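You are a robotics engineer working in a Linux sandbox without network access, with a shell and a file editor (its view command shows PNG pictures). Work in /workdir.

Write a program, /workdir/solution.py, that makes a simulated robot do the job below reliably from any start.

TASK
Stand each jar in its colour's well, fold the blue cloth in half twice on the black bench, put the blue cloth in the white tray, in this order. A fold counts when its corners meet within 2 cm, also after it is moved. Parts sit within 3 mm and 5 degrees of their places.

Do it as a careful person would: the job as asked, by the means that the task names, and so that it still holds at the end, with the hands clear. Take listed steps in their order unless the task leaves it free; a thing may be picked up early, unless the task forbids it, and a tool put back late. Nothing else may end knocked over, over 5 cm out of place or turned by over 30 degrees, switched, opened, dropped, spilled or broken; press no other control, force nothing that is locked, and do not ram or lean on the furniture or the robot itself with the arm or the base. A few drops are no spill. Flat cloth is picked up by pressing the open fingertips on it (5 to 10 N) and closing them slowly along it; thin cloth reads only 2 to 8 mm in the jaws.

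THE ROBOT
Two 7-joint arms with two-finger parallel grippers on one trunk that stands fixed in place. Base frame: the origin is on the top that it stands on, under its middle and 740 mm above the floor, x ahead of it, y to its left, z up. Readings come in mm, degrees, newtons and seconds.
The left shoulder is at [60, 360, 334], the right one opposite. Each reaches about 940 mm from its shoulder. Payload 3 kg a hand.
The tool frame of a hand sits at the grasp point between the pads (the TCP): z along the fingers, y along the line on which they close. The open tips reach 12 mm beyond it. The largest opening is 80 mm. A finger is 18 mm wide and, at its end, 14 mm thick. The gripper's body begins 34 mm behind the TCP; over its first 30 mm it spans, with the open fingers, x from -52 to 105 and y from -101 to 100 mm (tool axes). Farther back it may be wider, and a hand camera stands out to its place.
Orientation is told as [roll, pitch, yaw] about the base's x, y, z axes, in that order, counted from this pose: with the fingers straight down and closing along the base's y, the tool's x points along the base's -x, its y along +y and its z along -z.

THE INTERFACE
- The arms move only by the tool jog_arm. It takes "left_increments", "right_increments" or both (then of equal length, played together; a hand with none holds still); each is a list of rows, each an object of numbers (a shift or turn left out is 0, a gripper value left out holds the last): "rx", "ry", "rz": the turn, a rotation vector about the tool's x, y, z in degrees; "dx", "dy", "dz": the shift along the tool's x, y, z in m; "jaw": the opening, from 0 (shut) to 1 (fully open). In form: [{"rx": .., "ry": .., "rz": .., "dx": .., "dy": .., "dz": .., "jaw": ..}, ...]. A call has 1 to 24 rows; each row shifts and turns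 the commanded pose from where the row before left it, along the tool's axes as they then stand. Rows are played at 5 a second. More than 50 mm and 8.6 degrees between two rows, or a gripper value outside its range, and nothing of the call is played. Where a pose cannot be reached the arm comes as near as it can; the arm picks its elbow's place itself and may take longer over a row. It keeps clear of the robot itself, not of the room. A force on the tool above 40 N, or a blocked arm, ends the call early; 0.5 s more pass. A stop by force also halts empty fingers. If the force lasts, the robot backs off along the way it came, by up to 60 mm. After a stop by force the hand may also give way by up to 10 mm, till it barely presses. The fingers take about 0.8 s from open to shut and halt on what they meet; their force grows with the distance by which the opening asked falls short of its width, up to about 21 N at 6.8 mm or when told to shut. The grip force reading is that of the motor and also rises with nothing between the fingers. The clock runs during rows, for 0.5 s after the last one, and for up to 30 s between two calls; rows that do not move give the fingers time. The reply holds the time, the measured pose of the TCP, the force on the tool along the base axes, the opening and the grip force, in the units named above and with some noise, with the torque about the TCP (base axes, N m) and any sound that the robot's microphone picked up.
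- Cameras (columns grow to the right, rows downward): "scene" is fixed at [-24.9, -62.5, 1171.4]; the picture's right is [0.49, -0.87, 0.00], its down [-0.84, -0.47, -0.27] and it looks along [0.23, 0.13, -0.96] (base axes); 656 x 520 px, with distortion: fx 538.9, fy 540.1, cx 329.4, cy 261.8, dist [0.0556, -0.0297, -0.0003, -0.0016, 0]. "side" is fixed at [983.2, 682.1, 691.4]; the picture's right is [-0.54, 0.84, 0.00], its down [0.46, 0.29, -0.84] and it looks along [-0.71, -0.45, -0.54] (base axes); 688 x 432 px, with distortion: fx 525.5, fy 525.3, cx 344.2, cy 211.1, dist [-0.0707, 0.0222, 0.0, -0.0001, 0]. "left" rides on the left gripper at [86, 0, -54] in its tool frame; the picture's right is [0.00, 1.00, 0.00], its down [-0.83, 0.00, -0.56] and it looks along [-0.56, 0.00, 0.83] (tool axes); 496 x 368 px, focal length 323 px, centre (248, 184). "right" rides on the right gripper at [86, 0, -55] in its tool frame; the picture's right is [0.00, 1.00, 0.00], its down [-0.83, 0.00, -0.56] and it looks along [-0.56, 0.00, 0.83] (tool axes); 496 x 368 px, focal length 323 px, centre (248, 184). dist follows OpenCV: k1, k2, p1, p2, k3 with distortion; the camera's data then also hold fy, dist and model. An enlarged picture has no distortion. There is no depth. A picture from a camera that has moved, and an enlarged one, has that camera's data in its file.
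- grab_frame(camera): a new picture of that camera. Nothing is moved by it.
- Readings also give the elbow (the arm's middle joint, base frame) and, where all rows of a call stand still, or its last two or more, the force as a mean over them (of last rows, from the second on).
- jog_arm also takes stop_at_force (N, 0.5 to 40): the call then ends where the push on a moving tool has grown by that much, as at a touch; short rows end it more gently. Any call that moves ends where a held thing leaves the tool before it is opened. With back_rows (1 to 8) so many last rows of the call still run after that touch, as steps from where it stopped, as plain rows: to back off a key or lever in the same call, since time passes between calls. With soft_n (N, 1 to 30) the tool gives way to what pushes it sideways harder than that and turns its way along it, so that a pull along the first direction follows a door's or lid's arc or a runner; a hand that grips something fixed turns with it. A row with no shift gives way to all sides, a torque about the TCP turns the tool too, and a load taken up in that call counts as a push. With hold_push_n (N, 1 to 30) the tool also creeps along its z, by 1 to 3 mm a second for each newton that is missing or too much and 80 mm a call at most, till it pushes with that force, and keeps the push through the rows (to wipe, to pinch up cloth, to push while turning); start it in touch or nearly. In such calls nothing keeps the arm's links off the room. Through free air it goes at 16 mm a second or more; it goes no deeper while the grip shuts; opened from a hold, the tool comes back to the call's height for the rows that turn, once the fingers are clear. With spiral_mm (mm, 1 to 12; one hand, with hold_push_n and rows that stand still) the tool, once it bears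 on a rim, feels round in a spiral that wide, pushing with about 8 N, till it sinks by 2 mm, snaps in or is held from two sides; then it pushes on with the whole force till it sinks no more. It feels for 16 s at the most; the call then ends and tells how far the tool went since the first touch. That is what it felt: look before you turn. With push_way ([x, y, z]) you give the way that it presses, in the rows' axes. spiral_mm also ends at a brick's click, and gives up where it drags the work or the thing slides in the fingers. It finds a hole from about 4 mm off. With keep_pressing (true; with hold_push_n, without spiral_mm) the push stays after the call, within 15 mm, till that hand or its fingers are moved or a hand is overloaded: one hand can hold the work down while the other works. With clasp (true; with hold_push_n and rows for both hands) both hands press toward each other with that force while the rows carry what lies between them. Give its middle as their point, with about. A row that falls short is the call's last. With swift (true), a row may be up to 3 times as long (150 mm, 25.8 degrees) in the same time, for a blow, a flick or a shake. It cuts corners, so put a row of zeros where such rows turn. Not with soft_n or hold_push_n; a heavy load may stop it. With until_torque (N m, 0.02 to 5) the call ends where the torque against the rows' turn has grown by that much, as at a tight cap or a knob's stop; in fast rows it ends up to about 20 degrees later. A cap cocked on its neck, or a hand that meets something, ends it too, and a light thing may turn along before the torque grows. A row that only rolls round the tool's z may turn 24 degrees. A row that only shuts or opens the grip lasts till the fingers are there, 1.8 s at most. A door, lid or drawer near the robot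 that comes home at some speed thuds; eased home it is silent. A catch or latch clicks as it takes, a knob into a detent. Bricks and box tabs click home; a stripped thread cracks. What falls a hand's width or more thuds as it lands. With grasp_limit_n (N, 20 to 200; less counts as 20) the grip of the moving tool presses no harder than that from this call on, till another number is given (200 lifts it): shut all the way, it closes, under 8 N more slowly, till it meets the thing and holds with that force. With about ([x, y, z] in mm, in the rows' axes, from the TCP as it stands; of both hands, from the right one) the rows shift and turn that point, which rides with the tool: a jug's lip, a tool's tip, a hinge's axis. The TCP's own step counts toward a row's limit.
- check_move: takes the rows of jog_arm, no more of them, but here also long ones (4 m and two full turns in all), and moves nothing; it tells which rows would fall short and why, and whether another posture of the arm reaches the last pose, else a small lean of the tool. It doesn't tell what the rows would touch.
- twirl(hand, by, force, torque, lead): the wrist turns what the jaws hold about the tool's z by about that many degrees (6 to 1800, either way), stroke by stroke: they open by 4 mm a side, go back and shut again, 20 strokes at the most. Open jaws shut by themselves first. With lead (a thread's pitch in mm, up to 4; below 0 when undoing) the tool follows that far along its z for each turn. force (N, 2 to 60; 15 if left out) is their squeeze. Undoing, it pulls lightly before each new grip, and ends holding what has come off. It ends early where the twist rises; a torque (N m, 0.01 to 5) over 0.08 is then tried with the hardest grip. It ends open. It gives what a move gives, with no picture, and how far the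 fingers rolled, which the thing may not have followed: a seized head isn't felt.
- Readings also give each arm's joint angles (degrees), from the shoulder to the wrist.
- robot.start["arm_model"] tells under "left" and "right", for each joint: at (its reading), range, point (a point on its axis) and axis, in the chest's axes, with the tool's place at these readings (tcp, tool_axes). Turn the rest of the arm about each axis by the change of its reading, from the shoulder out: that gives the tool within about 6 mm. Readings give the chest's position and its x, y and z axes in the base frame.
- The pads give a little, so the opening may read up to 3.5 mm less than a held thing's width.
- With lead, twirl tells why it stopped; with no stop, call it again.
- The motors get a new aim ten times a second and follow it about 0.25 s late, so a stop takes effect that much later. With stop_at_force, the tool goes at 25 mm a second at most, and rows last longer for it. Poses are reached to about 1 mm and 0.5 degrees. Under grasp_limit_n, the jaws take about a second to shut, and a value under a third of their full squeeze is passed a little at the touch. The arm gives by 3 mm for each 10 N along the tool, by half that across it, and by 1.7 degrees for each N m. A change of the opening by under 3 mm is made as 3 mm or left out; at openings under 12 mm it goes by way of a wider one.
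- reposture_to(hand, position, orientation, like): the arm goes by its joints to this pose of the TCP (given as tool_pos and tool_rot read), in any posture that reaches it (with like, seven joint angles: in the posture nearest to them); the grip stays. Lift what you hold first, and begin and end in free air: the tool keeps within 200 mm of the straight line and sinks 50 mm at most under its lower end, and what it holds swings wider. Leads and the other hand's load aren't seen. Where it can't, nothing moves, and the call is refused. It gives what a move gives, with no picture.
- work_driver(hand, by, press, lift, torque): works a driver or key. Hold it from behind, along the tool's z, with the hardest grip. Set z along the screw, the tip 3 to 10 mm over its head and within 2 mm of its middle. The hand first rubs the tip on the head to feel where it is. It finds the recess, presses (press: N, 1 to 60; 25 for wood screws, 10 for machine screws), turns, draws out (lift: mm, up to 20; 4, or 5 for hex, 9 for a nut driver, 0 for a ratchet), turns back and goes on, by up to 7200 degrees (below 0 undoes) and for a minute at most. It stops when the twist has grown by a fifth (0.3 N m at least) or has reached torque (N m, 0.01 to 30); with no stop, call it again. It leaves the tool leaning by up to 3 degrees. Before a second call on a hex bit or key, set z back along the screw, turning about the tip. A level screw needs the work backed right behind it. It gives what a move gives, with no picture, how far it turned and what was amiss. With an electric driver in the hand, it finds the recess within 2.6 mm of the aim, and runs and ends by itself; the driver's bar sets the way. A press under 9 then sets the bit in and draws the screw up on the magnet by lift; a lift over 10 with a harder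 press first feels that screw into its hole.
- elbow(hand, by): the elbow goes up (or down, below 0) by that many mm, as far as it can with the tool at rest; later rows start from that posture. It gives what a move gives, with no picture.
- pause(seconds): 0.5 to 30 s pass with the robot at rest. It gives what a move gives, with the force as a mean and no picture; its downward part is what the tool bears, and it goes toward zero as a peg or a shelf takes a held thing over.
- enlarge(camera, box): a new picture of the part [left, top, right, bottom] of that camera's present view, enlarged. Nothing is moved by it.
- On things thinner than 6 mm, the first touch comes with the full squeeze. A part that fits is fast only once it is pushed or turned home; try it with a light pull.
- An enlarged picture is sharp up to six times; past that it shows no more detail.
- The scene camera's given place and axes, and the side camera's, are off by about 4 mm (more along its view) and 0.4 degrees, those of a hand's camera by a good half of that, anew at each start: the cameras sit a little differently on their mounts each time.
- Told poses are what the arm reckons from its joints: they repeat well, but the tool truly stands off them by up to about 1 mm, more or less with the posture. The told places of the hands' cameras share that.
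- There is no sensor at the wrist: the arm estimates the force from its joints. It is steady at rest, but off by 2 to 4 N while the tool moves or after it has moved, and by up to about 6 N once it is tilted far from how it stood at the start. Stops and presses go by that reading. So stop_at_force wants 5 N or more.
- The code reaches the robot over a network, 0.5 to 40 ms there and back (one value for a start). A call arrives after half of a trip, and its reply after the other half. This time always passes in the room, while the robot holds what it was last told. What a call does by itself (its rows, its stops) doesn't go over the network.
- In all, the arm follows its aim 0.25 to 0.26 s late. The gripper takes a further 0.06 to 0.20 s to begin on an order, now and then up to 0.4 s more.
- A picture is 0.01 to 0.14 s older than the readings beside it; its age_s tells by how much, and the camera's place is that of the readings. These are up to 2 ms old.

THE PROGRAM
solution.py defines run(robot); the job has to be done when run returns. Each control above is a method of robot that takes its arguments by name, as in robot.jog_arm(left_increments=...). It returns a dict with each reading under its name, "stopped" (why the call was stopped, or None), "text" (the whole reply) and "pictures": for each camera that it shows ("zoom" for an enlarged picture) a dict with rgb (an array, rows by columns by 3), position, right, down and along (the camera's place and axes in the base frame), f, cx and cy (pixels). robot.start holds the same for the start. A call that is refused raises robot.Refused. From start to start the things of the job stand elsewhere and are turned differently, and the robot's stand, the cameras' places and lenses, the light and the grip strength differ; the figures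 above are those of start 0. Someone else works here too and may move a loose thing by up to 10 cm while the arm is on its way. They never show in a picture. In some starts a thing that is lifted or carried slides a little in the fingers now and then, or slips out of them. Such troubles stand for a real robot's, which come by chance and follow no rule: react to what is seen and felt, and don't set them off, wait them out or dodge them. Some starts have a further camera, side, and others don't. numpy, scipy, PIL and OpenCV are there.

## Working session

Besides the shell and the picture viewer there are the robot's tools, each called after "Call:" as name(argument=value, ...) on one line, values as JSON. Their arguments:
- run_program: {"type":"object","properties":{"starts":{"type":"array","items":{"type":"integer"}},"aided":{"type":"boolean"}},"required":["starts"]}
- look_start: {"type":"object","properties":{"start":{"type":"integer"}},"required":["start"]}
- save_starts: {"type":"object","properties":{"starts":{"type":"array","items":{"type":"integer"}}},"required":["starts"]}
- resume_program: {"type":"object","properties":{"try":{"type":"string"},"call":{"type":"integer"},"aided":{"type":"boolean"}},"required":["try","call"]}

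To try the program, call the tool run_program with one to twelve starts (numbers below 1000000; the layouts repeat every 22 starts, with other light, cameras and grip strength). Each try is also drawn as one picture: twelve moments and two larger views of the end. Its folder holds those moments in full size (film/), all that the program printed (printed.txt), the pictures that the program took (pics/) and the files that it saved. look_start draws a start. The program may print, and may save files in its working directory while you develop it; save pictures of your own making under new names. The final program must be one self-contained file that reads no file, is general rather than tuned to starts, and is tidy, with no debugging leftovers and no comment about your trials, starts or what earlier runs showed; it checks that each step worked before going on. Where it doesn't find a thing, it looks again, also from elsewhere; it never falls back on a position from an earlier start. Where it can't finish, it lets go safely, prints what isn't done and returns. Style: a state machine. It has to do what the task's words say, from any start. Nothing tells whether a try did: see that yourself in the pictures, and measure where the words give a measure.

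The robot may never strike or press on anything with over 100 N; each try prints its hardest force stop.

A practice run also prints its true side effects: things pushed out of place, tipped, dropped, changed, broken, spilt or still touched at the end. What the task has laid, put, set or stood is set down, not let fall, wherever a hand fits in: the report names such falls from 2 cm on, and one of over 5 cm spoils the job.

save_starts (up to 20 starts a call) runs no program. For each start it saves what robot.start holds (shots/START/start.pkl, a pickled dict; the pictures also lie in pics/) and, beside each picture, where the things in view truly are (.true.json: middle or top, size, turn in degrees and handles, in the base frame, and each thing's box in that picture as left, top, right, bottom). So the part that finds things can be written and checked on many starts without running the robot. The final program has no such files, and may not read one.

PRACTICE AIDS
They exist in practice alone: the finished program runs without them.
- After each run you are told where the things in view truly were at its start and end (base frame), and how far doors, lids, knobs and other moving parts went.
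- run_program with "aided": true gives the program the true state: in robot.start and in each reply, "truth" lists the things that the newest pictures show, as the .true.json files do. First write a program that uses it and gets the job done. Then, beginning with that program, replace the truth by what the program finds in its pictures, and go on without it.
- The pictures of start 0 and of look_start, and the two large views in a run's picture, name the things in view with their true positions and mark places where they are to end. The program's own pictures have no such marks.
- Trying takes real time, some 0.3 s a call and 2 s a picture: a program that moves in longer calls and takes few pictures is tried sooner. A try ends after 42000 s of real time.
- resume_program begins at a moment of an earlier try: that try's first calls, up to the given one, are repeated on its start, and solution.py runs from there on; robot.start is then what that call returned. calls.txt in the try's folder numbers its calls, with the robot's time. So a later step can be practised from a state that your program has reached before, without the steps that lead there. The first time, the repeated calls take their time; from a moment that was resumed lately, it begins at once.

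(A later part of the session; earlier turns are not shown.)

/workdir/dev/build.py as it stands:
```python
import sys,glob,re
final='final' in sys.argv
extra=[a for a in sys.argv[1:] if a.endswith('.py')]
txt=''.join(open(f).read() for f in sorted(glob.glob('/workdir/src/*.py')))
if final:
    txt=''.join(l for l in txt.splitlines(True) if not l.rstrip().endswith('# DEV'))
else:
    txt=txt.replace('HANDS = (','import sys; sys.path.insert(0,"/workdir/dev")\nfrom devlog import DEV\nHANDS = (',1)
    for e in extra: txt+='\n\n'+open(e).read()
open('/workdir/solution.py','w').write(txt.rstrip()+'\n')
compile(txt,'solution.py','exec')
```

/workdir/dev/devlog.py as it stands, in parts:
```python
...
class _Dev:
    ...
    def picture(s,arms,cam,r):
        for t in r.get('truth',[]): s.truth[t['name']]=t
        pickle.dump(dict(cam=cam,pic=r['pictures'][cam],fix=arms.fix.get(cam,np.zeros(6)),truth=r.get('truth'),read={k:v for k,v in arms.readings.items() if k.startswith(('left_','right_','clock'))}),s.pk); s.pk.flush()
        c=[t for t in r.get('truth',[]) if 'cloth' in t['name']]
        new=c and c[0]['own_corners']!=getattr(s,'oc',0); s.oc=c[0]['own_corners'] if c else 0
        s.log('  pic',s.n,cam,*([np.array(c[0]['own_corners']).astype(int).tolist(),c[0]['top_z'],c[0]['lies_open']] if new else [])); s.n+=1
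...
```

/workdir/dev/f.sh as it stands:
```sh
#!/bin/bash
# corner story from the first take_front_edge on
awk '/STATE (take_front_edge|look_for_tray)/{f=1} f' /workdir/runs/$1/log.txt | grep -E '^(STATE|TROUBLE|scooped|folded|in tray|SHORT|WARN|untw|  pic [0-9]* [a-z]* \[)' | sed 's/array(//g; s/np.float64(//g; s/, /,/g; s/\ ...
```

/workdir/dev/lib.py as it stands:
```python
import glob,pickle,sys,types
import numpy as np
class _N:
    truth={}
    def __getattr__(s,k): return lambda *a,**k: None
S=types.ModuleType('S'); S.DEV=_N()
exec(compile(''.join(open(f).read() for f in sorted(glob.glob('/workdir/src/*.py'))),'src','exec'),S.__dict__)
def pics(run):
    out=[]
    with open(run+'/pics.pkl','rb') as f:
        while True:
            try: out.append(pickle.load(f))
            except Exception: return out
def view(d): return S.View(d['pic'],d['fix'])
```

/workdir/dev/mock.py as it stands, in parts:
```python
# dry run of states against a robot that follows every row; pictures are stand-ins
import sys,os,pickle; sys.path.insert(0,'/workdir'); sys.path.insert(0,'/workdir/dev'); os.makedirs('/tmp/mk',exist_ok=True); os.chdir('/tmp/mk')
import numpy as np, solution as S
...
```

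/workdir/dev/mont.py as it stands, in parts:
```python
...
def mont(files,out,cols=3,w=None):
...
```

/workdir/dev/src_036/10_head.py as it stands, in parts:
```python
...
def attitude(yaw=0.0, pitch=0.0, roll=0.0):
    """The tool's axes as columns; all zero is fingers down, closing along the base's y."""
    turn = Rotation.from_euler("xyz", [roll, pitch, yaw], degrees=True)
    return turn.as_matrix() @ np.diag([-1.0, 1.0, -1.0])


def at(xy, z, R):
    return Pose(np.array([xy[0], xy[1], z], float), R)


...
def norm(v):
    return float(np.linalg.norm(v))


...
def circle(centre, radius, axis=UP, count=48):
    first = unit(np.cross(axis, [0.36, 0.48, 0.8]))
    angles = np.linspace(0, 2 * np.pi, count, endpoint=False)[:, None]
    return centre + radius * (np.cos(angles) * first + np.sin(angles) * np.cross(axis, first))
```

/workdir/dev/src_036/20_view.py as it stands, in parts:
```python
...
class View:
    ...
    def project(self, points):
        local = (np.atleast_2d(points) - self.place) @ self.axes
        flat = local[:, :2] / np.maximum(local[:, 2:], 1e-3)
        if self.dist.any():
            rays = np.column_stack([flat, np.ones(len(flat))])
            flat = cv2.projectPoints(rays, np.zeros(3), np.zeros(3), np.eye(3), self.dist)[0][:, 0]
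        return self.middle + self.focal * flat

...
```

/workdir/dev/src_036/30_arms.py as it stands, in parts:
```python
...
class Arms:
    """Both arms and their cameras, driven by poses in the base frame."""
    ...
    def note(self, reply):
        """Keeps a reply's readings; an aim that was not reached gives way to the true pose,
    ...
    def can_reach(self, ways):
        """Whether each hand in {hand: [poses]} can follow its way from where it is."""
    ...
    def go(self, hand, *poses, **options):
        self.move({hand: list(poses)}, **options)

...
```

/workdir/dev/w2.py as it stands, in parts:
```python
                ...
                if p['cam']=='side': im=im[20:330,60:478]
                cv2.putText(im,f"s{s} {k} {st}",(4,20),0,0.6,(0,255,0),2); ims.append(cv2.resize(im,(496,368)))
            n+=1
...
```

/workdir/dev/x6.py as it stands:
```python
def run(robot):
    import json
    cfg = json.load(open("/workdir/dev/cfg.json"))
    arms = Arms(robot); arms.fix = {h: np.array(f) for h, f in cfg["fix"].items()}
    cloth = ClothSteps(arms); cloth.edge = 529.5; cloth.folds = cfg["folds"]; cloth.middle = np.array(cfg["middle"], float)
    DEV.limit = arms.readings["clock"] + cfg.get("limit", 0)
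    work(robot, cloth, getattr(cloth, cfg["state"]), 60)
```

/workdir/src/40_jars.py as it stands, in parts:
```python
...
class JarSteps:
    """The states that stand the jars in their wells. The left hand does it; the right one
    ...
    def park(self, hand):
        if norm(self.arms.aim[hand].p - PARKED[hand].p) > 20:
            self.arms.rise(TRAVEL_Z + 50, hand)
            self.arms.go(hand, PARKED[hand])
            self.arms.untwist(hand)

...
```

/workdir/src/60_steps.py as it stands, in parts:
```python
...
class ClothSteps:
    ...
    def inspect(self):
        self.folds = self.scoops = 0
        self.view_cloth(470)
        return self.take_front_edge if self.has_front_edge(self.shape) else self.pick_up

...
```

View /workdir/view/m.png

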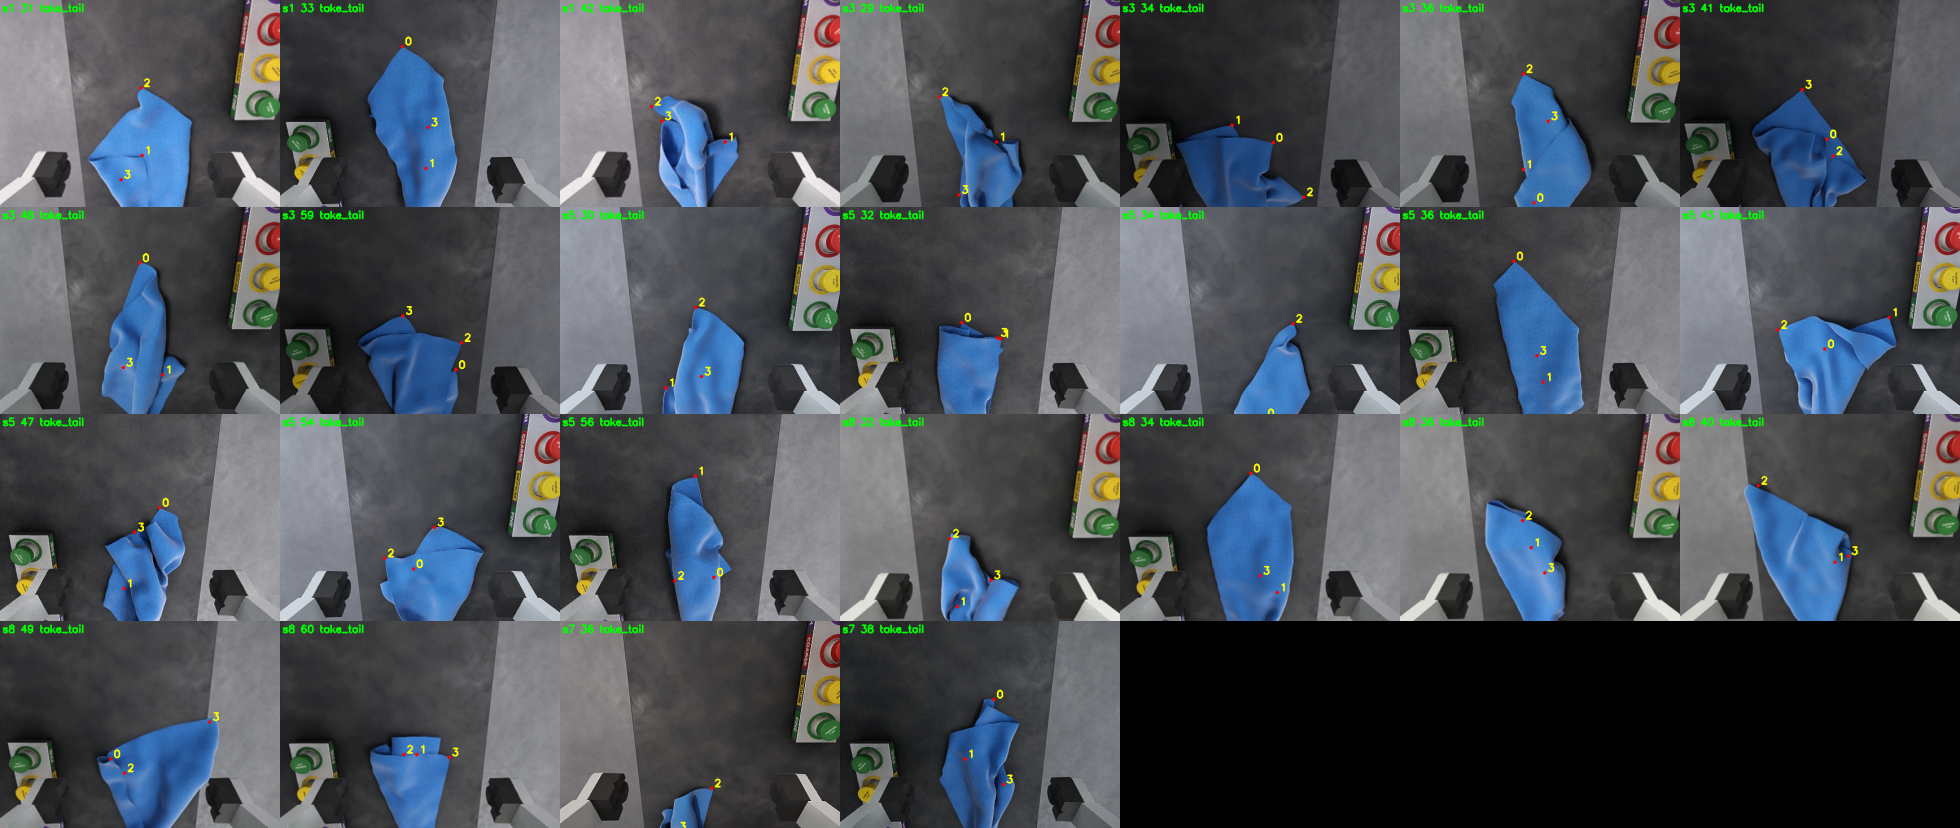

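```bash
cd /workdir; for s in 1 9; do echo == $s; dev/f.sh 038_start$s 100 | grep -v -E 'untw|STATE look' | awk '/STATE pick_up/{p=1} /STATE take_front_edge/{p=0} !p'; done; for s in 7 10 11; do echo == $s;  dev/f.sh 038_start$s 100 | grep -E -B1 'folded|scooped' | grep -v -E '^--|STATE'; done
```

```text
== 1
STATE take_front_edge
scooped [1.7,1.9]
STATE fold
  pic 50 left [[518,176,1],[407,170,102],[408,-125,107],[507,-138,1]] 107.0 0.5
  pic 52 left [[518,176,1],[472,161,62],[464,-132,68],[508,-138,1]] 68.0 0.5
  pic 54 left [[517,176,1],[506,160,29],[500,-133,34],[511,-139,1]] 34.0 0.5
STATE check_fold
  pic 55 left [[517,176,1],[510,168,12],[509,-132,7],[512,-139,1]] 17.0 0.5
folded? [ 6.  15.4] 0.9
STATE turn_strip
  pic 56 left [[212,188,1],[219,180,12],[526,174,3],[529,181,1]] 15.0 0.5
folded? [ 6.8 14.2] 0.9
STATE take_front_edge
scooped [2.5,2.5]
STATE fold
  pic 57 left [[518,194,2],[519,191,1],[406,179,98],[407,184,100]] 100.0 0.3
  pic 59 left [[518,194,2],[519,191,1],[461,186,60],[462,192,61]] 61.0 0.2
  pic 61 left [[519,194,2],[519,191,1],[504,187,30],[505,192,30]] 31.0 0.2
STATE check_fold
  pic 62 left [[519,194,2],[519,191,1],[511,186,6],[516,190,4]] 18.0 0.2
folded? [ 7.4 12.2] 0.9
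STATE take_front_edge
scooped [4.6]
STATE lay_in_tray
  pic 65 side [[312,439,85],[323,418,48],[313,431,81],[314,435,84]] 85.0 0.2
STATE check_tray
  pic 66 left [[274,686,9],[278,648,5],[273,674,24],[276,682,15]] 25.0 0.2
in tray -30.6
folded? [1.9 5.9] 0.9
STATE withdraw
== 9
STATE take_front_edge
  pic 40 left [[512,139,2],[502,-176,3],[262,-171,4],[277,138,4]] 16.0 0.8
STATE take_front_edge
scooped [1.8,1.8]
STATE fold
  pic 41 left [[407,188,106],[406,-125,105],[525,-124,1],[523,186,1]] 106.0 0.5
  pic 43 left [[465,189,66],[470,-124,66],[527,-125,1],[523,186,1]] 67.0 0.5
  pic 45 left [[515,189,33],[517,-123,33],[527,-125,1],[523,186,1]] 34.0 0.5
STATE check_fold
  pic 46 left [[522,190,4],[525,-124,4],[527,-125,1],[523,186,1]] 10.0 0.5
folded? [ 5.7 13.3] 0.9
STATE turn_strip
TROUBLE a move ended early: stopped in row 13 (left hand): the force on the tool passed its limit at
STATE recover
STATE inspect
  pic 47 left [[224,191,2],[536,155,4],[537,158,1],[230,197,1]] 13.0 0.5
STATE take_front_edge
  pic 56 left [[296,-118,1],[500,-92,1],[488,221,1],[361,144,2]] 24.0 0.7
STATE take_front_edge
scooped [1.8,1.8]
STATE fold
  pic 57 left [[505,-135,1],[406,-125,107],[407,186,107],[512,174,1]] 107.0 0.5
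  pic 58 right [[505,-135,1],[406,-125,107],[407,185,107],[512,174,1]] 107.0 0.5
  pic 59 left [[511,-137,1],[464,-136,67],[469,174,67],[511,174,1]] 67.0 0.5
  pic 60 right [[511,-137,1],[464,-136,67],[469,175,67],[511,174,1]] 67.0 0.5
  pic 61 left [[519,-141,1],[504,-137,34],[502,173,33],[511,172,1]] 34.0 0.5
STATE check_fold
  pic 62 left [[519,-141,1],[513,-138,3],[510,175,2],[511,172,1]] 13.0 0.5
folded? [ 6.  17.3] 0.9
STATE turn_strip
  pic 63 left [[526,184,1],[523,177,3],[212,186,2],[216,187,1]] 13.0 0.5
folded? [ 7.4 13.2] 0.9
STATE take_front_edge
scooped [2.5,2.5]
STATE fold
  pic 64 left [[407,185,105],[406,178,103],[503,188,2],[500,185,4]] 105.0 0.3
  pic 66 left [[459,186,63],[458,179,62],[503,188,2],[500,185,4]] 66.0 0.2
  pic 68 left [[491,186,32],[490,178,32],[503,188,2],[501,185,4]] 34.0 0.2
STATE check_fold
  pic 69 left [[506,185,4],[499,180,6],[503,188,1],[501,186,3]] 21.0 0.2
folded? [8.5 9.1] 0.9
STATE take_front_edge
scooped [4.6]
STATE lay_in_tray
  pic 72 side [[347,493,85],[352,491,81],[341,492,81],[344,491,80]] 85.0 0.2
STATE check_tray
  pic 73 left [[143,644,7],[150,638,10],[139,642,5],[141,642,7]] 25.0 0.2
in tray -34.9
folded? [-0.1  4.2] 0.9
STATE withdraw
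== 7
scooped [1.9,2.2]
  pic 48 left [[509,175,4],[507,172,2],[518,-140,1],[507,-128,14]] 14.0 0.5
folded? [ 5.1 12.8] 0.9
  pic 49 left [[212,187,4],[215,185,2],[525,183,1],[513,171,14]] 14.0 0.5
folded? [ 6.7 11.4] 0.9
scooped [2.8,2.6]
  pic 55 left [[509,195,1],[506,190,3],[514,192,4],[500,183,17]] 20.0 0.2
folded? [9.5 9.5] 0.9
scooped [4.4]
in tray -33.7
folded? [1.7 3.9] 0.9
== 10
scooped [2.0,2.0]
  pic 44 left [[518,187,7],[518,187,5],[532,-125,1],[525,-125,3]] 14.0 0.5
folded? [ 5.4 15.1] 0.9
  pic 45 left [[213,183,5],[213,183,4],[524,182,1],[524,175,3]] 13.0 0.5
folded? [ 6.8 12.2] 0.9
scooped [2.7,2.7]
  pic 51 left [[504,188,1],[504,185,3],[503,185,4],[500,182,6]] 18.0 0.2
folded? [ 6.4 11. ] 0.9
scooped [4.6]
in tray -33.3
folded? [1.6 6.2] 0.9
== 11
scooped [2.0,2.0]
  pic 44 left [[502,178,3],[504,178,1],[509,-135,1],[511,-132,2]] 9.0 0.5
folded? [ 5.6 14. ] 0.9
  pic 45 left [[209,177,2],[211,179,1],[523,184,1],[520,186,2]] 9.0 0.5
folded? [ 6.2 10.3] 0.9
scooped [2.7,2.6]
  pic 51 left [[503,174,1],[504,174,3],[505,173,4],[498,174,5]] 18.0 0.2
folded? [5.4 9. ] 0.9
scooped [4.5]
in tray -30.0
folded? [-0.5  5.3] 0.9
```

```bash
cd /workdir; python3 dev/w2.py 038 6 320 1,9,7,10,11 check_fold:0,look_again:0,check_tray:0
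```

```text
(no output)
```

View /workdir/view/m.png

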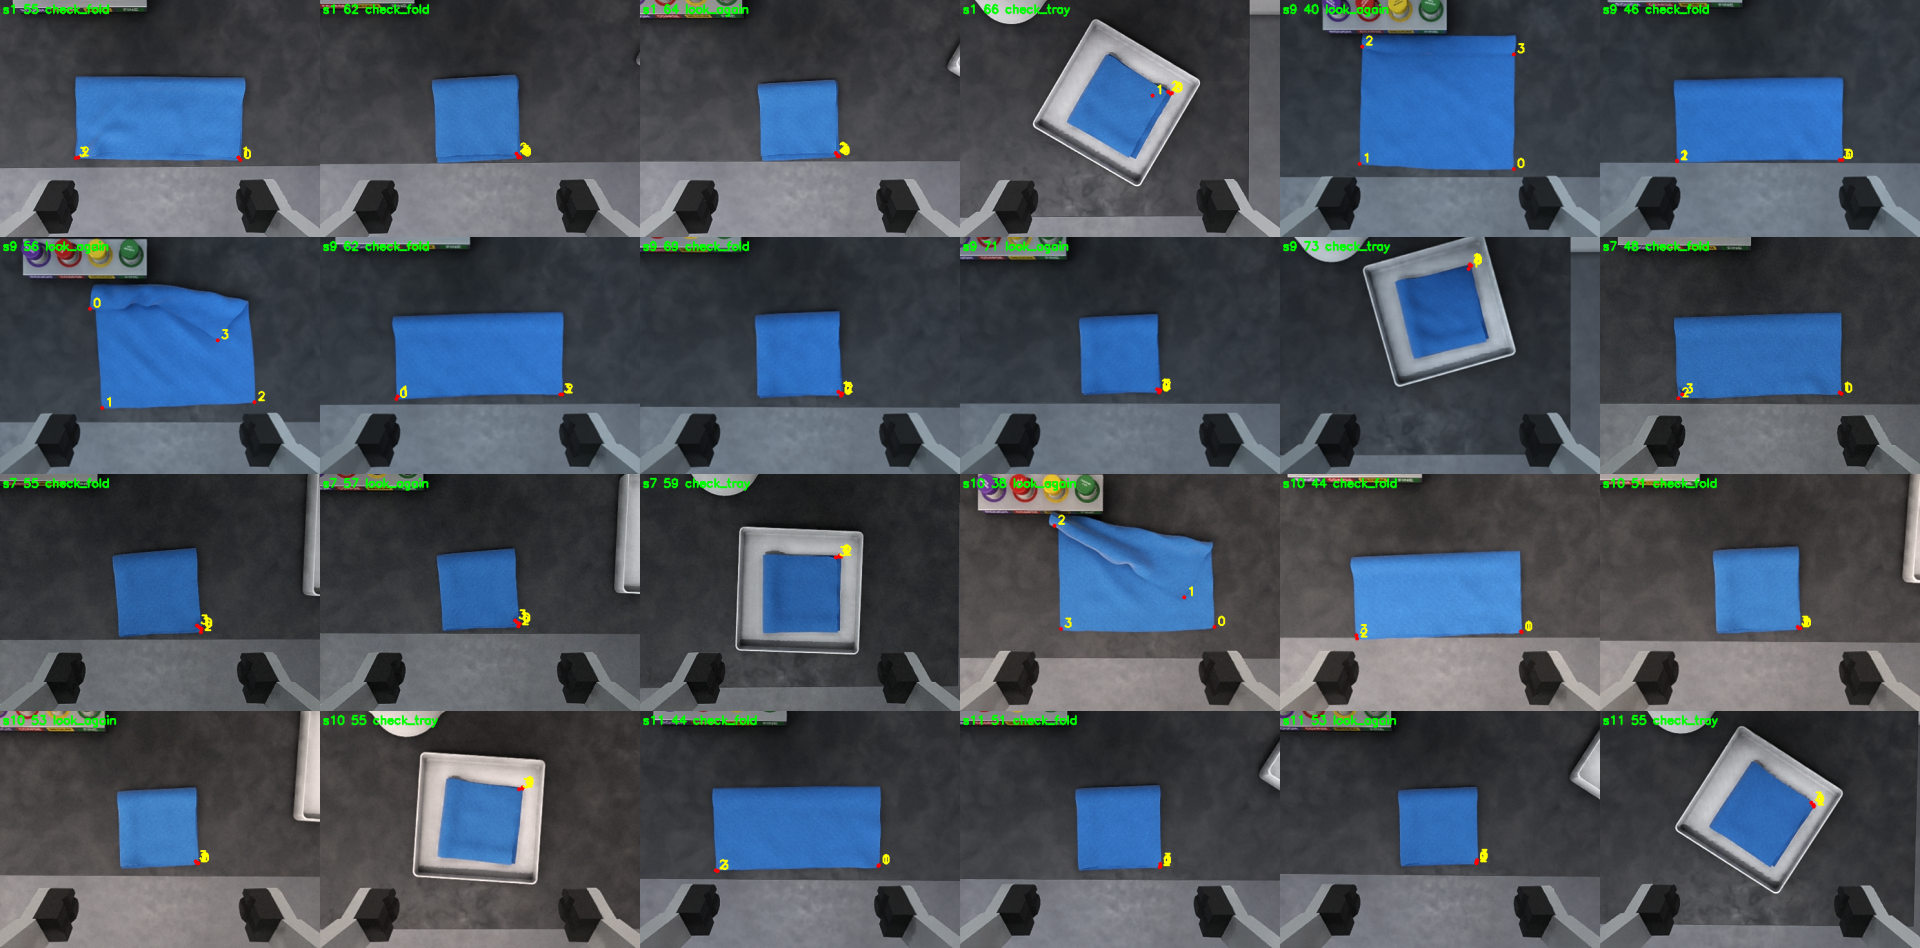

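```bash
cd /workdir; grep -n 'PACKET_INSET\|lanes = ' dev/src_03[156]/60_steps.py dev/x6.py | cut -c1-170; for s in 1 7 9 10 11; do echo == $s; awk '/STATE look_for_tray/{f=1} f' runs/038_start$s/log.txt | grep -E '^(front|  pic [0-9]* side)' | cut -c1-140; done; echo; awk '/STATE look_for_tray/{f=1} f' runs/038_start1/log.txt | grep -E '^  t' | sed 's/ R .*//; s/ q\[[^]]*\]//' | sed -n 3,20p; echo; awk '/STATE turn_strip/{f=1} f' runs/038_start9/log.txt | head -8 | cut -c1-330
```

```text
dev/src_031/60_steps.py:23:        self.overhangs, self.lanes = {}, {}
dev/src_031/60_steps.py:144:            self.lanes = {"left": left[1] - INSET, "right": right[1] + INSET}
dev/src_031/60_steps.py:146:            self.lanes = {"left": left[1] - 50}
dev/src_035/60_steps.py:5:PACKET_INSET = 34.0
dev/src_035/60_steps.py:24:        self.overhangs, self.lanes = {}, {}
dev/src_035/60_steps.py:153:        lanes = ({"left": left[1] - INSET, "right": right[1] + INSET} if self.folds < 2
dev/src_035/60_steps.py:154:                 else {"left": left[1] - PACKET_INSET})
dev/src_035/60_steps.py:190:        self.lanes = {hand: xy[1] for hand, xy in points.items()}
dev/src_035/60_steps.py:285:        xy = self.tray.middle + along * towards(turn) + 0.7 * (CLOTH_SIDE / 4 - PACKET_INSET) * towards(turn + 90)
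dev/src_036/60_steps.py:23:        self.overhangs, self.lanes = {}, {}
dev/src_036/60_steps.py:152:        lanes = ({"left": left[1] - INSET, "right": right[1] + INSET} if self.folds < 2
dev/src_036/60_steps.py:189:        self.lanes = {hand: xy[1] for hand, xy in points.items()}
== 1
front {'left': array([522. , 164.4])}
  pic 65 side [[312, 439, 85], [323, 418, 48], [313, 431, 81], [314, 435, 84]] 85.0 0.23
== 7
front {'left': array([517.7, 166.3])}
  pic 58 side [[400, 393, 77], [406, 389, 75], [406, 393, 84], [407, 389, 78]] 84.0 0.22
== 9
front {'left': array([506.9, 159.1])}
  pic 72 side [[347, 493, 85], [352, 491, 81], [341, 492, 81], [344, 491, 80]] 85.0 0.23
== 10
front {'left': array([508.7, 158.5])}
  pic 54 side [[378, 388, 84], [382, 387, 85], [380, 386, 85], [383, 384, 83]] 85.0 0.22
== 11
front {'left': array([506.9, 146.7])}
  pic 54 side [[300, 384, 84], [301, 383, 85], [303, 383, 89], [299, 382, 84]] 89.0 0.22

  t479.4 (9s) L [457,112,30][0,0,-90] F[0,-1,2] o30.4
  t480.5 (6s) L [457,112,17][0,0,-90] F[0,0,3] o30.4
  t482.3 (16s) L [492,112,16][0,0,-90] F[-2,0,5] o30.2
  t483.0 (6s) L [492,112,57][0,0,-90] F[1,0,0] o30.4
  t485.7 (10s) L [575,167,-2][-55,-5,-84] F[-2,-2,2] o56.5
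  t486.8 (8s) L [530,166,-2][-55,-4,-84] F[0,-2,2] o56.5
  t488.2 (10s) L [531,167,28][-55,-4,-84] F[0,-2,2] o56.5
  t489.1 (8s) L [531,167,28][-55,-4,-84] F[0,-2,2] o28.3
  t489.8 (6s) L [538,167,20][-55,-4,-84] F[-1,-4,3] o28.3
  t490.9 (10s) L [538,167,20][-55,-4,-84] F[-1,-3,4] o4.6
  t492.9 (23s) L [510,213,47][-30,0,-68] F[0,-2,1] o4.6
  t497.6 (61s) L [328,420,75][-28,0,-30] F[0,-1,0] o4.6
  t502.4 (65s) L [285,650,37][-28,0,-30] F[0,-2,1] o4.6
  t503.5 (8s) L [285,650,37][-28,0,-30] F[-1,-2,1] o15.5
  t504.9 (9s) L [296,668,59][-28,0,-30] F[1,-3,0] o15.5
  t506.0 (3s) L [294,667,138][-28,0,-30] F[0,-1,1] o15.5
  t508.7 (4s) L [361,576,338][0,34,0] F[0,-2,2] o80.0
  t511.9 (5s) L [520,480,361][0,0,-90] F[1,0,2] o80.0

STATE turn_strip
  t299.8 (10s) L [445,147,28][0,0,-89] F[0,0,0] o69.7 q[15,23,10,146,-20,12,-45] R [448,-84,28][0,0,90] F[0,0,0] o69.7 q[3,29,26,138,-38,20,-28] 
  t300.9 (7s) L [446,147,15][0,0,-89] F[-1,0,5] o69.7 q[16,25,8,145,-21,10,-44] R [449,-85,15][0,0,90] F[0,0,0] o69.7 q[5,31,24,137,-40,19,-26] 
  t306.2 (54s) L [305,141,15][0,0,-34] F[2,0,7] o69.7 q[42,18,0,165,2,-3,6] R [492,12,15][0,0,146] F[-1,-2,2] o69.7 q[4,44,35,117,-47,33,-74] 
  t309.3 (43s) L [261,113,15][0,0,-7] F[0,2,4] o69.7 q[53,18,3,166,19,-4,30] R [486,86,15][0,0,173] F[0,-1,0] o69.7 q[8,52,39,106,-50,40,-96] stopped in row 13 (left hand): the force on the tool passed its limit at 40 N (the readings are from after the stop); the commanded pose is now the measured one
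TROUBLE a move ended early: stopped in row 13 (left hand): the force on the tool passed its limit at 40 N (the readings are from after the stop); the commanded pose is now the measured one
STATE recover
  t315.3 (55s) L [261,113,15][0,0,-7] F[1,-1,5] o44.4 q[53,18,3,166,19,-4,30] R [486,86,15][0,0,173] F[0,-2,0] o41.9 q[8,52,39,106,-50,40,-96] 
```

```bash
cd /workdir; python3 - <<'EOF'
import sys; sys.path.insert(0,'/workdir/dev')
import cv2,re,glob,numpy as np
from lib import *; from mont import mont
ims=[]
for s,ks in ((1,(64,65,66)),(7,(58,59)),(9,(72,73)),(10,(54,55)),(11,(54,55))):
    P=pics(f'/workdir/runs/038_start{s}')
    for k in ks:
        p=P[k]; im=p['pic']['rgb'][...,::-1].copy(); v=view(p)
        t=[t for t in p['truth'] if 'cloth' in t['name']][0]; C=np.array(t['own_corners'])
        c=v.project(C.mean(0))[0].astype(int); r=70
        im=cv2.copyMakeBorder(im,r,r,r,r,0)[c[1]:c[1]+2*r,c[0]:c[0]+2*r]; im=cv2.resize(im,(420,420),interpolation=cv2.INTER_CUBIC)
        for j,q in enumerate((v.project(C)-c+r)*3):
            cv2.circle(im,tuple(map(int,q)),2,(0,0,255),-1); cv2.putText(im,str(j),(int(q[0])+5,int(q[1])-3),0,0.4,(0,255,255),1)
        cv2.putText(im,f"s{s} {k}",(4,20),0,0.7,(0,255,0),2); ims.append(im)
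mont(ims,'/workdir/view/m.png',6,320)
EOF
```

```text
(no output)
```

View /workdir/view/m.png

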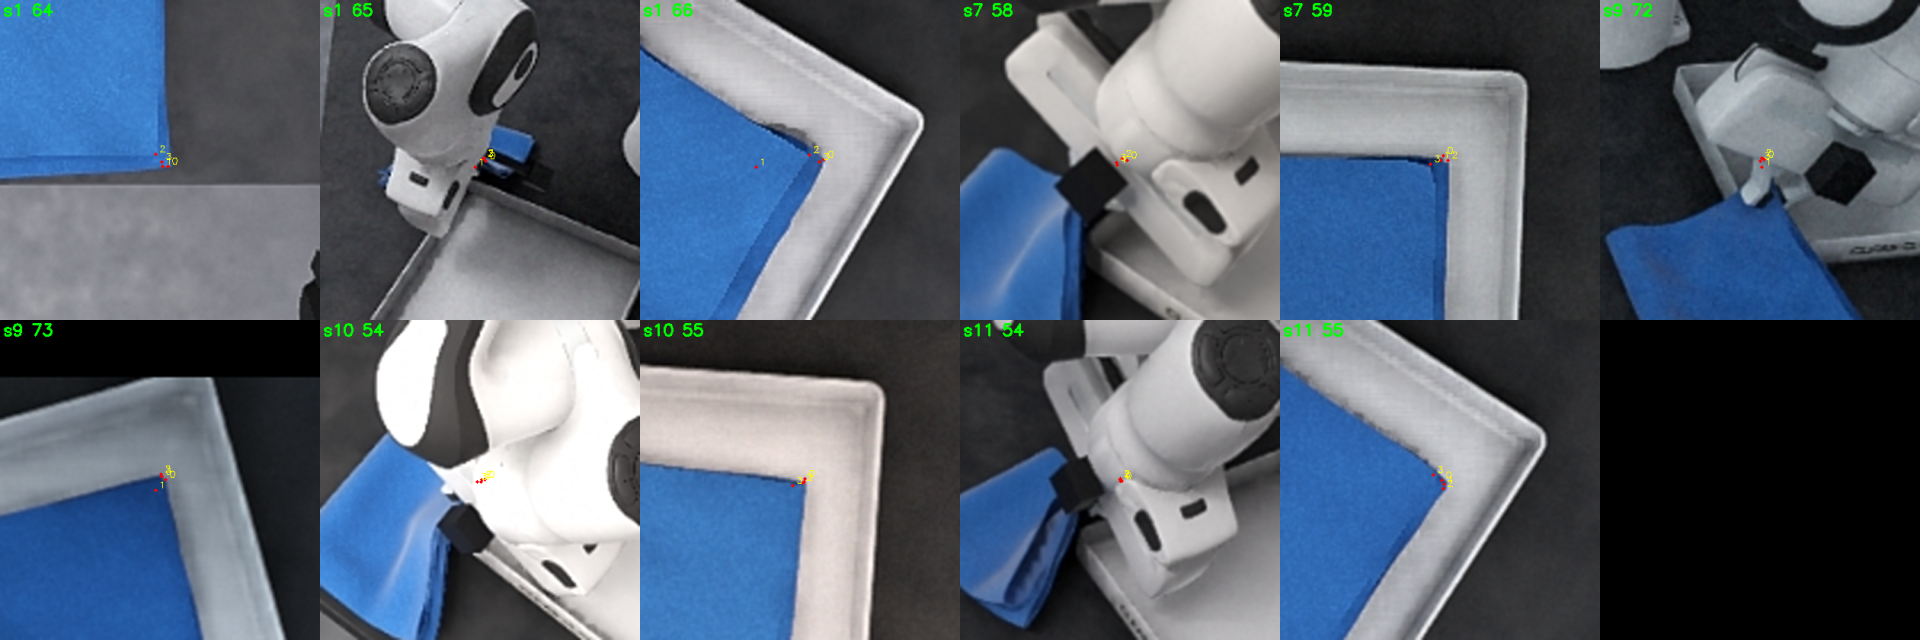

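```bash
cd /workdir; awk '/STATE inspect/{f=1} f' runs/038_start2/log.txt | sed 's/ R \[.*q\[[^]]*\]//; s/ q\[[^]]*\]//g; s/, /,/g' | cut -c1-130 | head -34; python3 - <<'EOF'
import sys; sys.path.insert(0,'/workdir/dev')
import cv2,re,glob,numpy as np,json
from lib import *; from mont import mont
P=pics('/workdir/runs/038_start2'); ims=[]
L=open('/workdir/runs/038_start2/log.txt').read(); k0=int(re.search(r'STATE inspect.*?  pic (\d+)',L,re.S)[1])
for k in (1,k0,k0+1,k0+2): 
    im=P[k]['pic']['rgb'][...,::-1].copy(); cv2.putText(im,str(k),(4,20),0,0.7,(0,255,0),2); ims.append(im)
for n in ('side','left'):
    f=glob.glob(f'/workdir/shots/2/pics/*{n}.png')
    if f: ims.append(cv2.resize(cv2.imread(f[0]),(496,368)))
mont(ims,'/workdir/view/m.png',3,600)
EOF
```

```text
STATE inspect
  t88.0 (6s) L [204,-182,196][0,25,-50] F[-1,2,0] o45.8 
  t91.9 (7s) L [431,149,378][0,34,0] F[-3,1,-2] o79.6 
  pic 27 left
view 528.1090282740703 22 [[325,93],[337,340],[244,299],[280,100]]
inspect 247.19989508896555 True 23 False 22
STATE pick_up
  t96.0 (7s) L [300,122,104][0,0,-113] F[1,1,2] o45.8 
  pic 28 left
  t97.6 (9s) L [296,122,34][0,0,-111] F[-2,-1,-1] o45.8 
  t99.5 (12s) L [296,123,15][0,0,-111] F[-1,1,0] o45.8 stopped in row 5 (left hand): the force on the tool changed by as much as w
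  t100.2 (5s) L [297,122,15][0,0,-111] F[-1,1,2] o45.8 
  t105.5 (40s) L [296,122,17][0,0,-111] F[0,-1,3] o1.8 
  t106.4 (8s) L [296,122,36][0,0,-111] F[0,0,-1] o1.8 
pinched left [296.4 121.5  13.5] -111 1.8 1.8
STATE draw_out
  t110.2 (32s) L [400,-170,431][0,0,-90] F[-1,2,-1] o1.8 
  t114.8 (39s) L [400,265,57][0,0,-90] F[0,0,0] o1.8 
STATE take_tail
  t118.7 (38s) L [400,265,57][0,0,-90] F[0,0,0] o1.8 
  pic 29 right [[409,247,30],[447,69,43],[363,10,8],[469,61,31]] 60.0 0.32
trails 261.2424574334721
  t119.8 (10s) L [400,265,57][0,0,-90] F[0,0,0] o43.6 
  t121.0 (10s) L [400,264,148][0,0,-90] F[0,2,-2] o43.6 
  t123.3 (5s) L [519,480,361][0,0,-90] F[0,0,1] o43.6 
  t125.6 (6s) L [519,480,361][0,0,-90] F[-1,-1,0] o43.6 
  pic 30 right [[454,340,7],[447,69,42],[363,10,8],[469,61,32]] 43.0 0.37
  t126.8 (12s) L [519,480,361][0,0,-90] F[-1,0,0] o43.6 stopped in row 2 (right hand): the force on the tool passed its limit at 4
TROUBLE a move ended early: stopped in row 2 (right hand): the force on the tool passed its limit at 40 N (the readings are from a
STATE recover
  t128.0 (17s) L [519,480,361][0,0,-90] F[-1,0,0] o43.6 
  t129.7 (12s) L [519,480,361][0,0,-90] F[-1,-1,0] o43.6 
STATE inspect
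  t133.1 (7s) L [519,480,361][0,0,-90] F[-1,0,0] o43.6 
```

View /workdir/view/m.png

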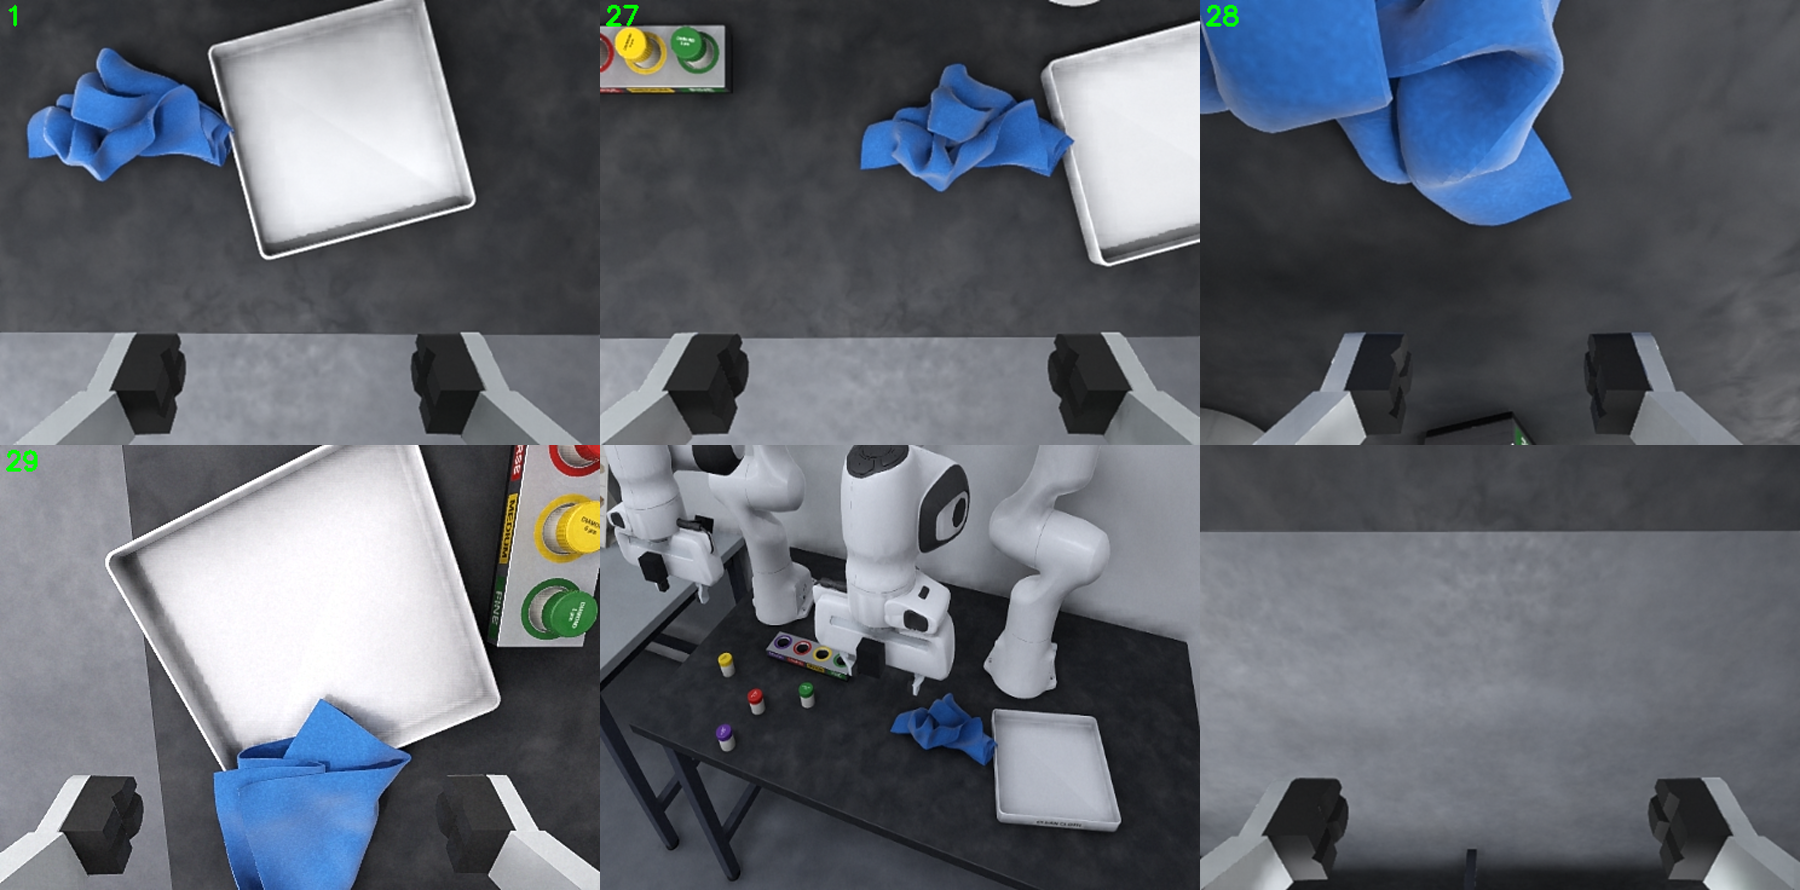

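```bash
cd /workdir; ls -d runs/*_start0 | tail -4; f=$(ls -d runs/03[0-7]_start0 | tail -1); grep -B4 'grasp yellow' $f/log.txt | cut -c1-230; grep -A3 'STATE approach_jar' runs/038_start0/log.txt | head -3 | cut -c1-230; grep -m1 -B3 '   check left' runs/038_start0/log.txt | cut -c1-230; python3 - <<'EOF'
import pickle,json,glob,numpy as np
M=pickle.load(open('/workdir/shots/0/start.pkl','rb'))['arm_model']; print(M['left']['range'])
for s in range(22):
    T={}
    for f in glob.glob(f'/workdir/shots/{s}/pics/*.true.json'):
        d=json.load(open(f)); d=d if isinstance(d,list) else d.get('things',d)
        for t in d: T[t['name']]=t
    J=[np.array(t['centre'][:2]) for n,t in T.items() if 'jar' in n]
    print(s,[(j.astype(int).tolist(),int(np.linalg.norm(j-[60,-360]))) for j in J if np.linalg.norm(j-[60,-360])<300 or np.linalg.norm(j-[60,360])<300 or np.linalg.norm(j-[60,360])>740],len(J),end='; ')
EOF
```

```text
runs/030_start0
runs/031_start0
runs/032_start0
runs/038_start0
  pic 24 left
  t80.2 (4s) L [274,-314,61][0,0,-105] F[0,0,0] o60.1 q[44,56,36,85,-38,52,-12] R [490,-600,400][0,0,0] F[-1,-1,0] o60.1 q[51,-38,-65,120,-34,80,-2] 
  t81.7 (4s) L [274,-314,37][0,0,-105] F[-2,0,1] o60.1 q[45,58,34,84,-39,50,-12] R [490,-600,400][0,0,0] F[-1,-1,0] o60.1 q[51,-38,-65,120,-34,80,-2] 
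  pic 25 left
grasp yellow [ 274.3 -313.9] [ 274.9 -312.6] False
STATE approach_jar
  t30.5 (7s) L [459,-17,85][0,0,-105] F[0,0,1] o60.1 q[5,30,36,126,-33,34,-39] R [490,-601,400][0,0,0] F[0,0,0] o60.1 q[-28,-12,-1,122,0,71,-29] 
STATE grasp_jar
released red {'green', 'purple', 'red'} {'yellow': array([ 219.7, -320.4])} {'rough paste jar': ([196.0, -211.0, 28.0], 0), 'coarse paste jar': ([196.0, -150.0, 28.0], 0), 'medium paste jar': ([220.0, -320.0, 22.0], 0), 'fine past
STATE choose_jar
STATE approach_jar
   check left hand would fall short: row 4, 5, 6, 7, 8 (row 4: the arm would meet the other arm; short by 22.0 mm and 2.0 degrees; no clear posture reaches the
[[-164.0, 164.0], [-99.0, 99.0], [-164.0, 164.0], [6.0, 174.0], [-164.0, 164.0], [-33.0, 179.0], [-209.0, 119.0]]
0 [([220, -320], 164)] 4; 1 [([262, -353], 202)] 4; 2 [([315, -358], 255)] 4; 3 [] 4; 4 [([296, -350], 236)] 4; 5 [([280, -317], 224)] 4; 6 [] 4; 7 [] 4; 8 [] 4; 9 [([212, 140], 522), ([316, -295], 264)] 4; 10 [] 4; 11 [] 4; 12 [([223, -295], 175)] 4; 13 [([198, -287], 156)] 4; 14 [] 4; 15 [([233, -299], 183), ([279, -171], 289)] 4; 16 [([338, -293], 285), ([162, 135], 505)] 4; 17 [] 4; 18 [([277, -219], 258), ([246, -307], 193), ([166, 131], 502)] 4; 19 [] 4; 20 [([212, -279], 172)] 4; 21 [([362, -319], 304)] 4; 
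```

```bash
cd /workdir; python3 - <<'EOF'
import glob,re,numpy as np
for s in (0,12,13,15,18,20):
    for d in sorted(glob.glob(f'runs/0*_start{s}')):
        try: L=open(d+'/log.txt').read().splitlines()
        except: continue
        for i,l in enumerate(L):
            m=re.match(r'grasp \w+ \[ *([-\d.]+) +([-\d.]+)',l)
            if m and np.hypot(float(m[1])-60,float(m[2])+360)<200:
                t=[x for x in L[i-3:i] if x.startswith('  t')][-1]
                print(d[5:],m[1],m[2],re.findall(r'\]\[([^\]]*)\]',t),re.findall(r'q\[[^\]]*\]',t),sum('check' in x and 'short' in x for x in L))
EOF
```

```text
008_start0 218.8 -321.2 ['0,0,-135', '0,0,0'] ['q[46,59,38,86,-43,51,-36]', 'q[30,-44,-44,123,-28,92,-6]'] 4
009_start0 219.1 -320.6 ['0,0,-135', '0,0,0'] ['q[50,56,33,87,-38,49,-38]', 'q[32,-22,-54,121,-18,73,-14]'] 4
030_start0 219. -320.6 ['0,0,-135', '0,0,0'] ['q[50,56,33,86,-38,49,-38]', 'q[32,-22,-54,121,-18,73,-15]'] 4
031_start0 219.2 -320.4 ['0,0,-135', '0,0,0'] ['q[50,56,33,87,-38,48,-38]', 'q[32,-22,-54,121,-18,73,-15]'] 4
031_start12 224.7 -294.2 ['0,0,-120', '0,0,0'] ['q[40,57,42,93,-48,49,-18]', 'q[-7,-13,-20,122,-4,70,-25]'] 6
008_start13 197.4 -285.7 ['0,0,-120', '0,0,0'] ['q[21,92,81,94,-93,81,-4]', 'q[-6,-30,-21,124,-10,84,-23]'] 43
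008_start18 246.3 -306.4 ['0,0,-105', '0,0,0'] ['q[44,57,37,89,-42,49,-9]', 'q[-12,-29,-16,125,-8,84,-25]'] 13
```

```bash
cd /workdir; cp -r src dev/src_038; cat > dev/x7.py <<'EOF'
def run(robot):
    arms = Arms(robot); J = JarSteps(arms)
    J.park("right")
    for like in ([-29,0,0,135,0,45,-29],[30,-22,-54,121,-18,73,-14]):
        arms.note(robot.reposture_to(hand="right", position=[490,-600,400], orientation=[0,0,0], like=like))
        arms.go("left", at((300,-60),130,attitude(-120)))
        print(arms.readings["right_joint angles"], arms.readings["left_joint angles"])
        for xy in ((220,-320),(198,-287),(185,-320)):
            for pitch in (0,-14,-22):
                ok=[]
                for yaw in (-180,-165,-150,-135,-120,-105,-90):
                    R=attitude(yaw,pitch)
                    if arms.can_reach({"left":[at(xy,130,R),at(xy,85,R),at(xy,38,R)]}): ok.append(yaw)
                print(xy,pitch,ok)
EOF
python3 dev/build.py dev/x7.py; cat dev/cfg.py dev/x6.py
```

```text
# cfg.py RUN STATE_IN_LOG k STATE folds x y [limit]: writes cfg.json, prints the jog_arm call before the k-th such state
import sys,re,json,glob; sys.path.insert(0,'/workdir/dev')
from lib import *
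a=sys.argv[1:]; d='/workdir/runs/'+a[0]; fix={}
for p in pics(d):
    if p['cam'] in('left','right'): fix[p['cam']]=list(map(float,p['fix']))
k=int(a[2]); t=0
for l in open(d+'/log.txt'):
    m=re.match(r'  t([\d.]+)',l)
    if m: t=float(m[1])
    if l.strip()=='STATE '+a[1]:
        k-=1
        if k==0: break
c=[l.split() for l in open(d+'/calls.txt')]
print(t,[x for x in c if abs(float(x[1])-t)<0.15 and x[3]=='jog_arm'])
json.dump(dict(fix=fix,state=a[3],folds=int(a[4]),middle=[float(a[5]),float(a[6])],limit=float(a[7]) if len(a)>7 else 0),open('/workdir/dev/cfg.json','w'))
def run(robot):
    import json
    cfg = json.load(open("/workdir/dev/cfg.json"))
    arms = Arms(robot); arms.fix = {h: np.array(f) for h, f in cfg["fix"].items()}
    cloth = ClothSteps(arms); cloth.edge = 529.5; cloth.folds = cfg["folds"]; cloth.middle = np.array(cfg["middle"], float)
    DEV.limit = arms.readings["clock"] + cfg.get("limit", 0)
    work(robot, cloth, getattr(cloth, cfg["state"]), 60)
```

Call:
run_program(starts=[0], aided=true)

```text
start 0: the program ran to its end; ended at 18 s after 132 calls; force stops 0; side effects: none; picture: runs/039_start0/film.png
truly, at the start (base frame, mm): rough paste jar middle [458.0, -19.0, 22.0], turned 77.0 degrees; coarse paste jar middle [306.0, 77.0, 22.0], turned -15.0 degrees; medium paste jar middle [220.0, -320.0, 22.0], turned -169.0 degrees; fine paste jar middle [330.0, -69.0, 22.0], turned 76.0 degrees; blue cloth middle [294.0, 280.0, 19.0], its own corners [[286.0, 163.0, 1.0], [239.0, 288.0, 1.0], [284.0, 389.0, 1.0], [322.0, 305.0, 61.0]], 26% lying open; black bench top [150.0, 200.0, 0.0], turned 90.0 degrees; tray top [339.0, 538.0, 4.0], turned 101.0 degrees; white tray middle [339.0, 538.0, 15.0],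 turned 101.0 degrees; paste holder middle [200.0, -120.0, 12.0], turned 90.0 degrees
truly, at the end (base frame, mm): rough paste jar middle [458.0, -19.0, 22.0], turned 77.0 degrees; coarse paste jar middle [306.0, 77.0, 22.0], turned -15.0 degrees; medium paste jar middle [220.0, -320.0, 22.0], turned -169.0 degrees; fine paste jar middle [330.0, -69.0, 22.0], turned 76.0 degrees; blue cloth middle [294.0, 280.0, 19.0], its own corners [[286.0, 163.0, 1.0], [239.0, 288.0, 1.0], [284.0, 389.0, 1.0], [322.0, 305.0, 61.0]], 26% lying open; black bench top [150.0, 200.0, 0.0], turned 90.0 degrees; tray top [339.0, 538.0, 4.0], turned 101.0 degrees; paste holder middle [200.0, -120.0, 12.0], turned 90.0 degrees
[-28.8, -11.9, -0.3, 121.8, -0.1, 70.1, -29.0] [30.9, 11.3, 28.1, 140.4, -11.1, 30.2, -51.8]
(220, -320) 0 []
(220, -320) -14 [-180, -165, -150, -135, -120]
(220, -320) -22 [-180, -165, -150, -135, -120]
(198, -287) 0 []
(198, -287) -14 [-180, -165, -150, -135, -120]
(198, -287) -22 [-180, -165, -150, -135, -120, -105]
(185, -320) 0 []
(185, -320) -14 []
(185, -320) -22 []
[28.4, -20.4, -51.3, 121.5, -16.6, 72.3, -16.0] [30.9, 11.4, 28.1, 140.4, -11.1, 30.2, -51.8]
(220, -320) 0 [-180, -165, -150, -135]
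(220, -320) -14 [-180, -165, -150, -135, -120]
(220, -320) -22 [-180, -165, -150, -135, -120]
(198, -287) 0 [-150, -120]
(198, -287) -14 [-180, -165, -150, -135, -120]
(198, -287) -22 [-180, -165, -150, -135, -120, -105]
(185, -320) 0 []
(185, -320) -14 []
(185, -320) -22 []
```

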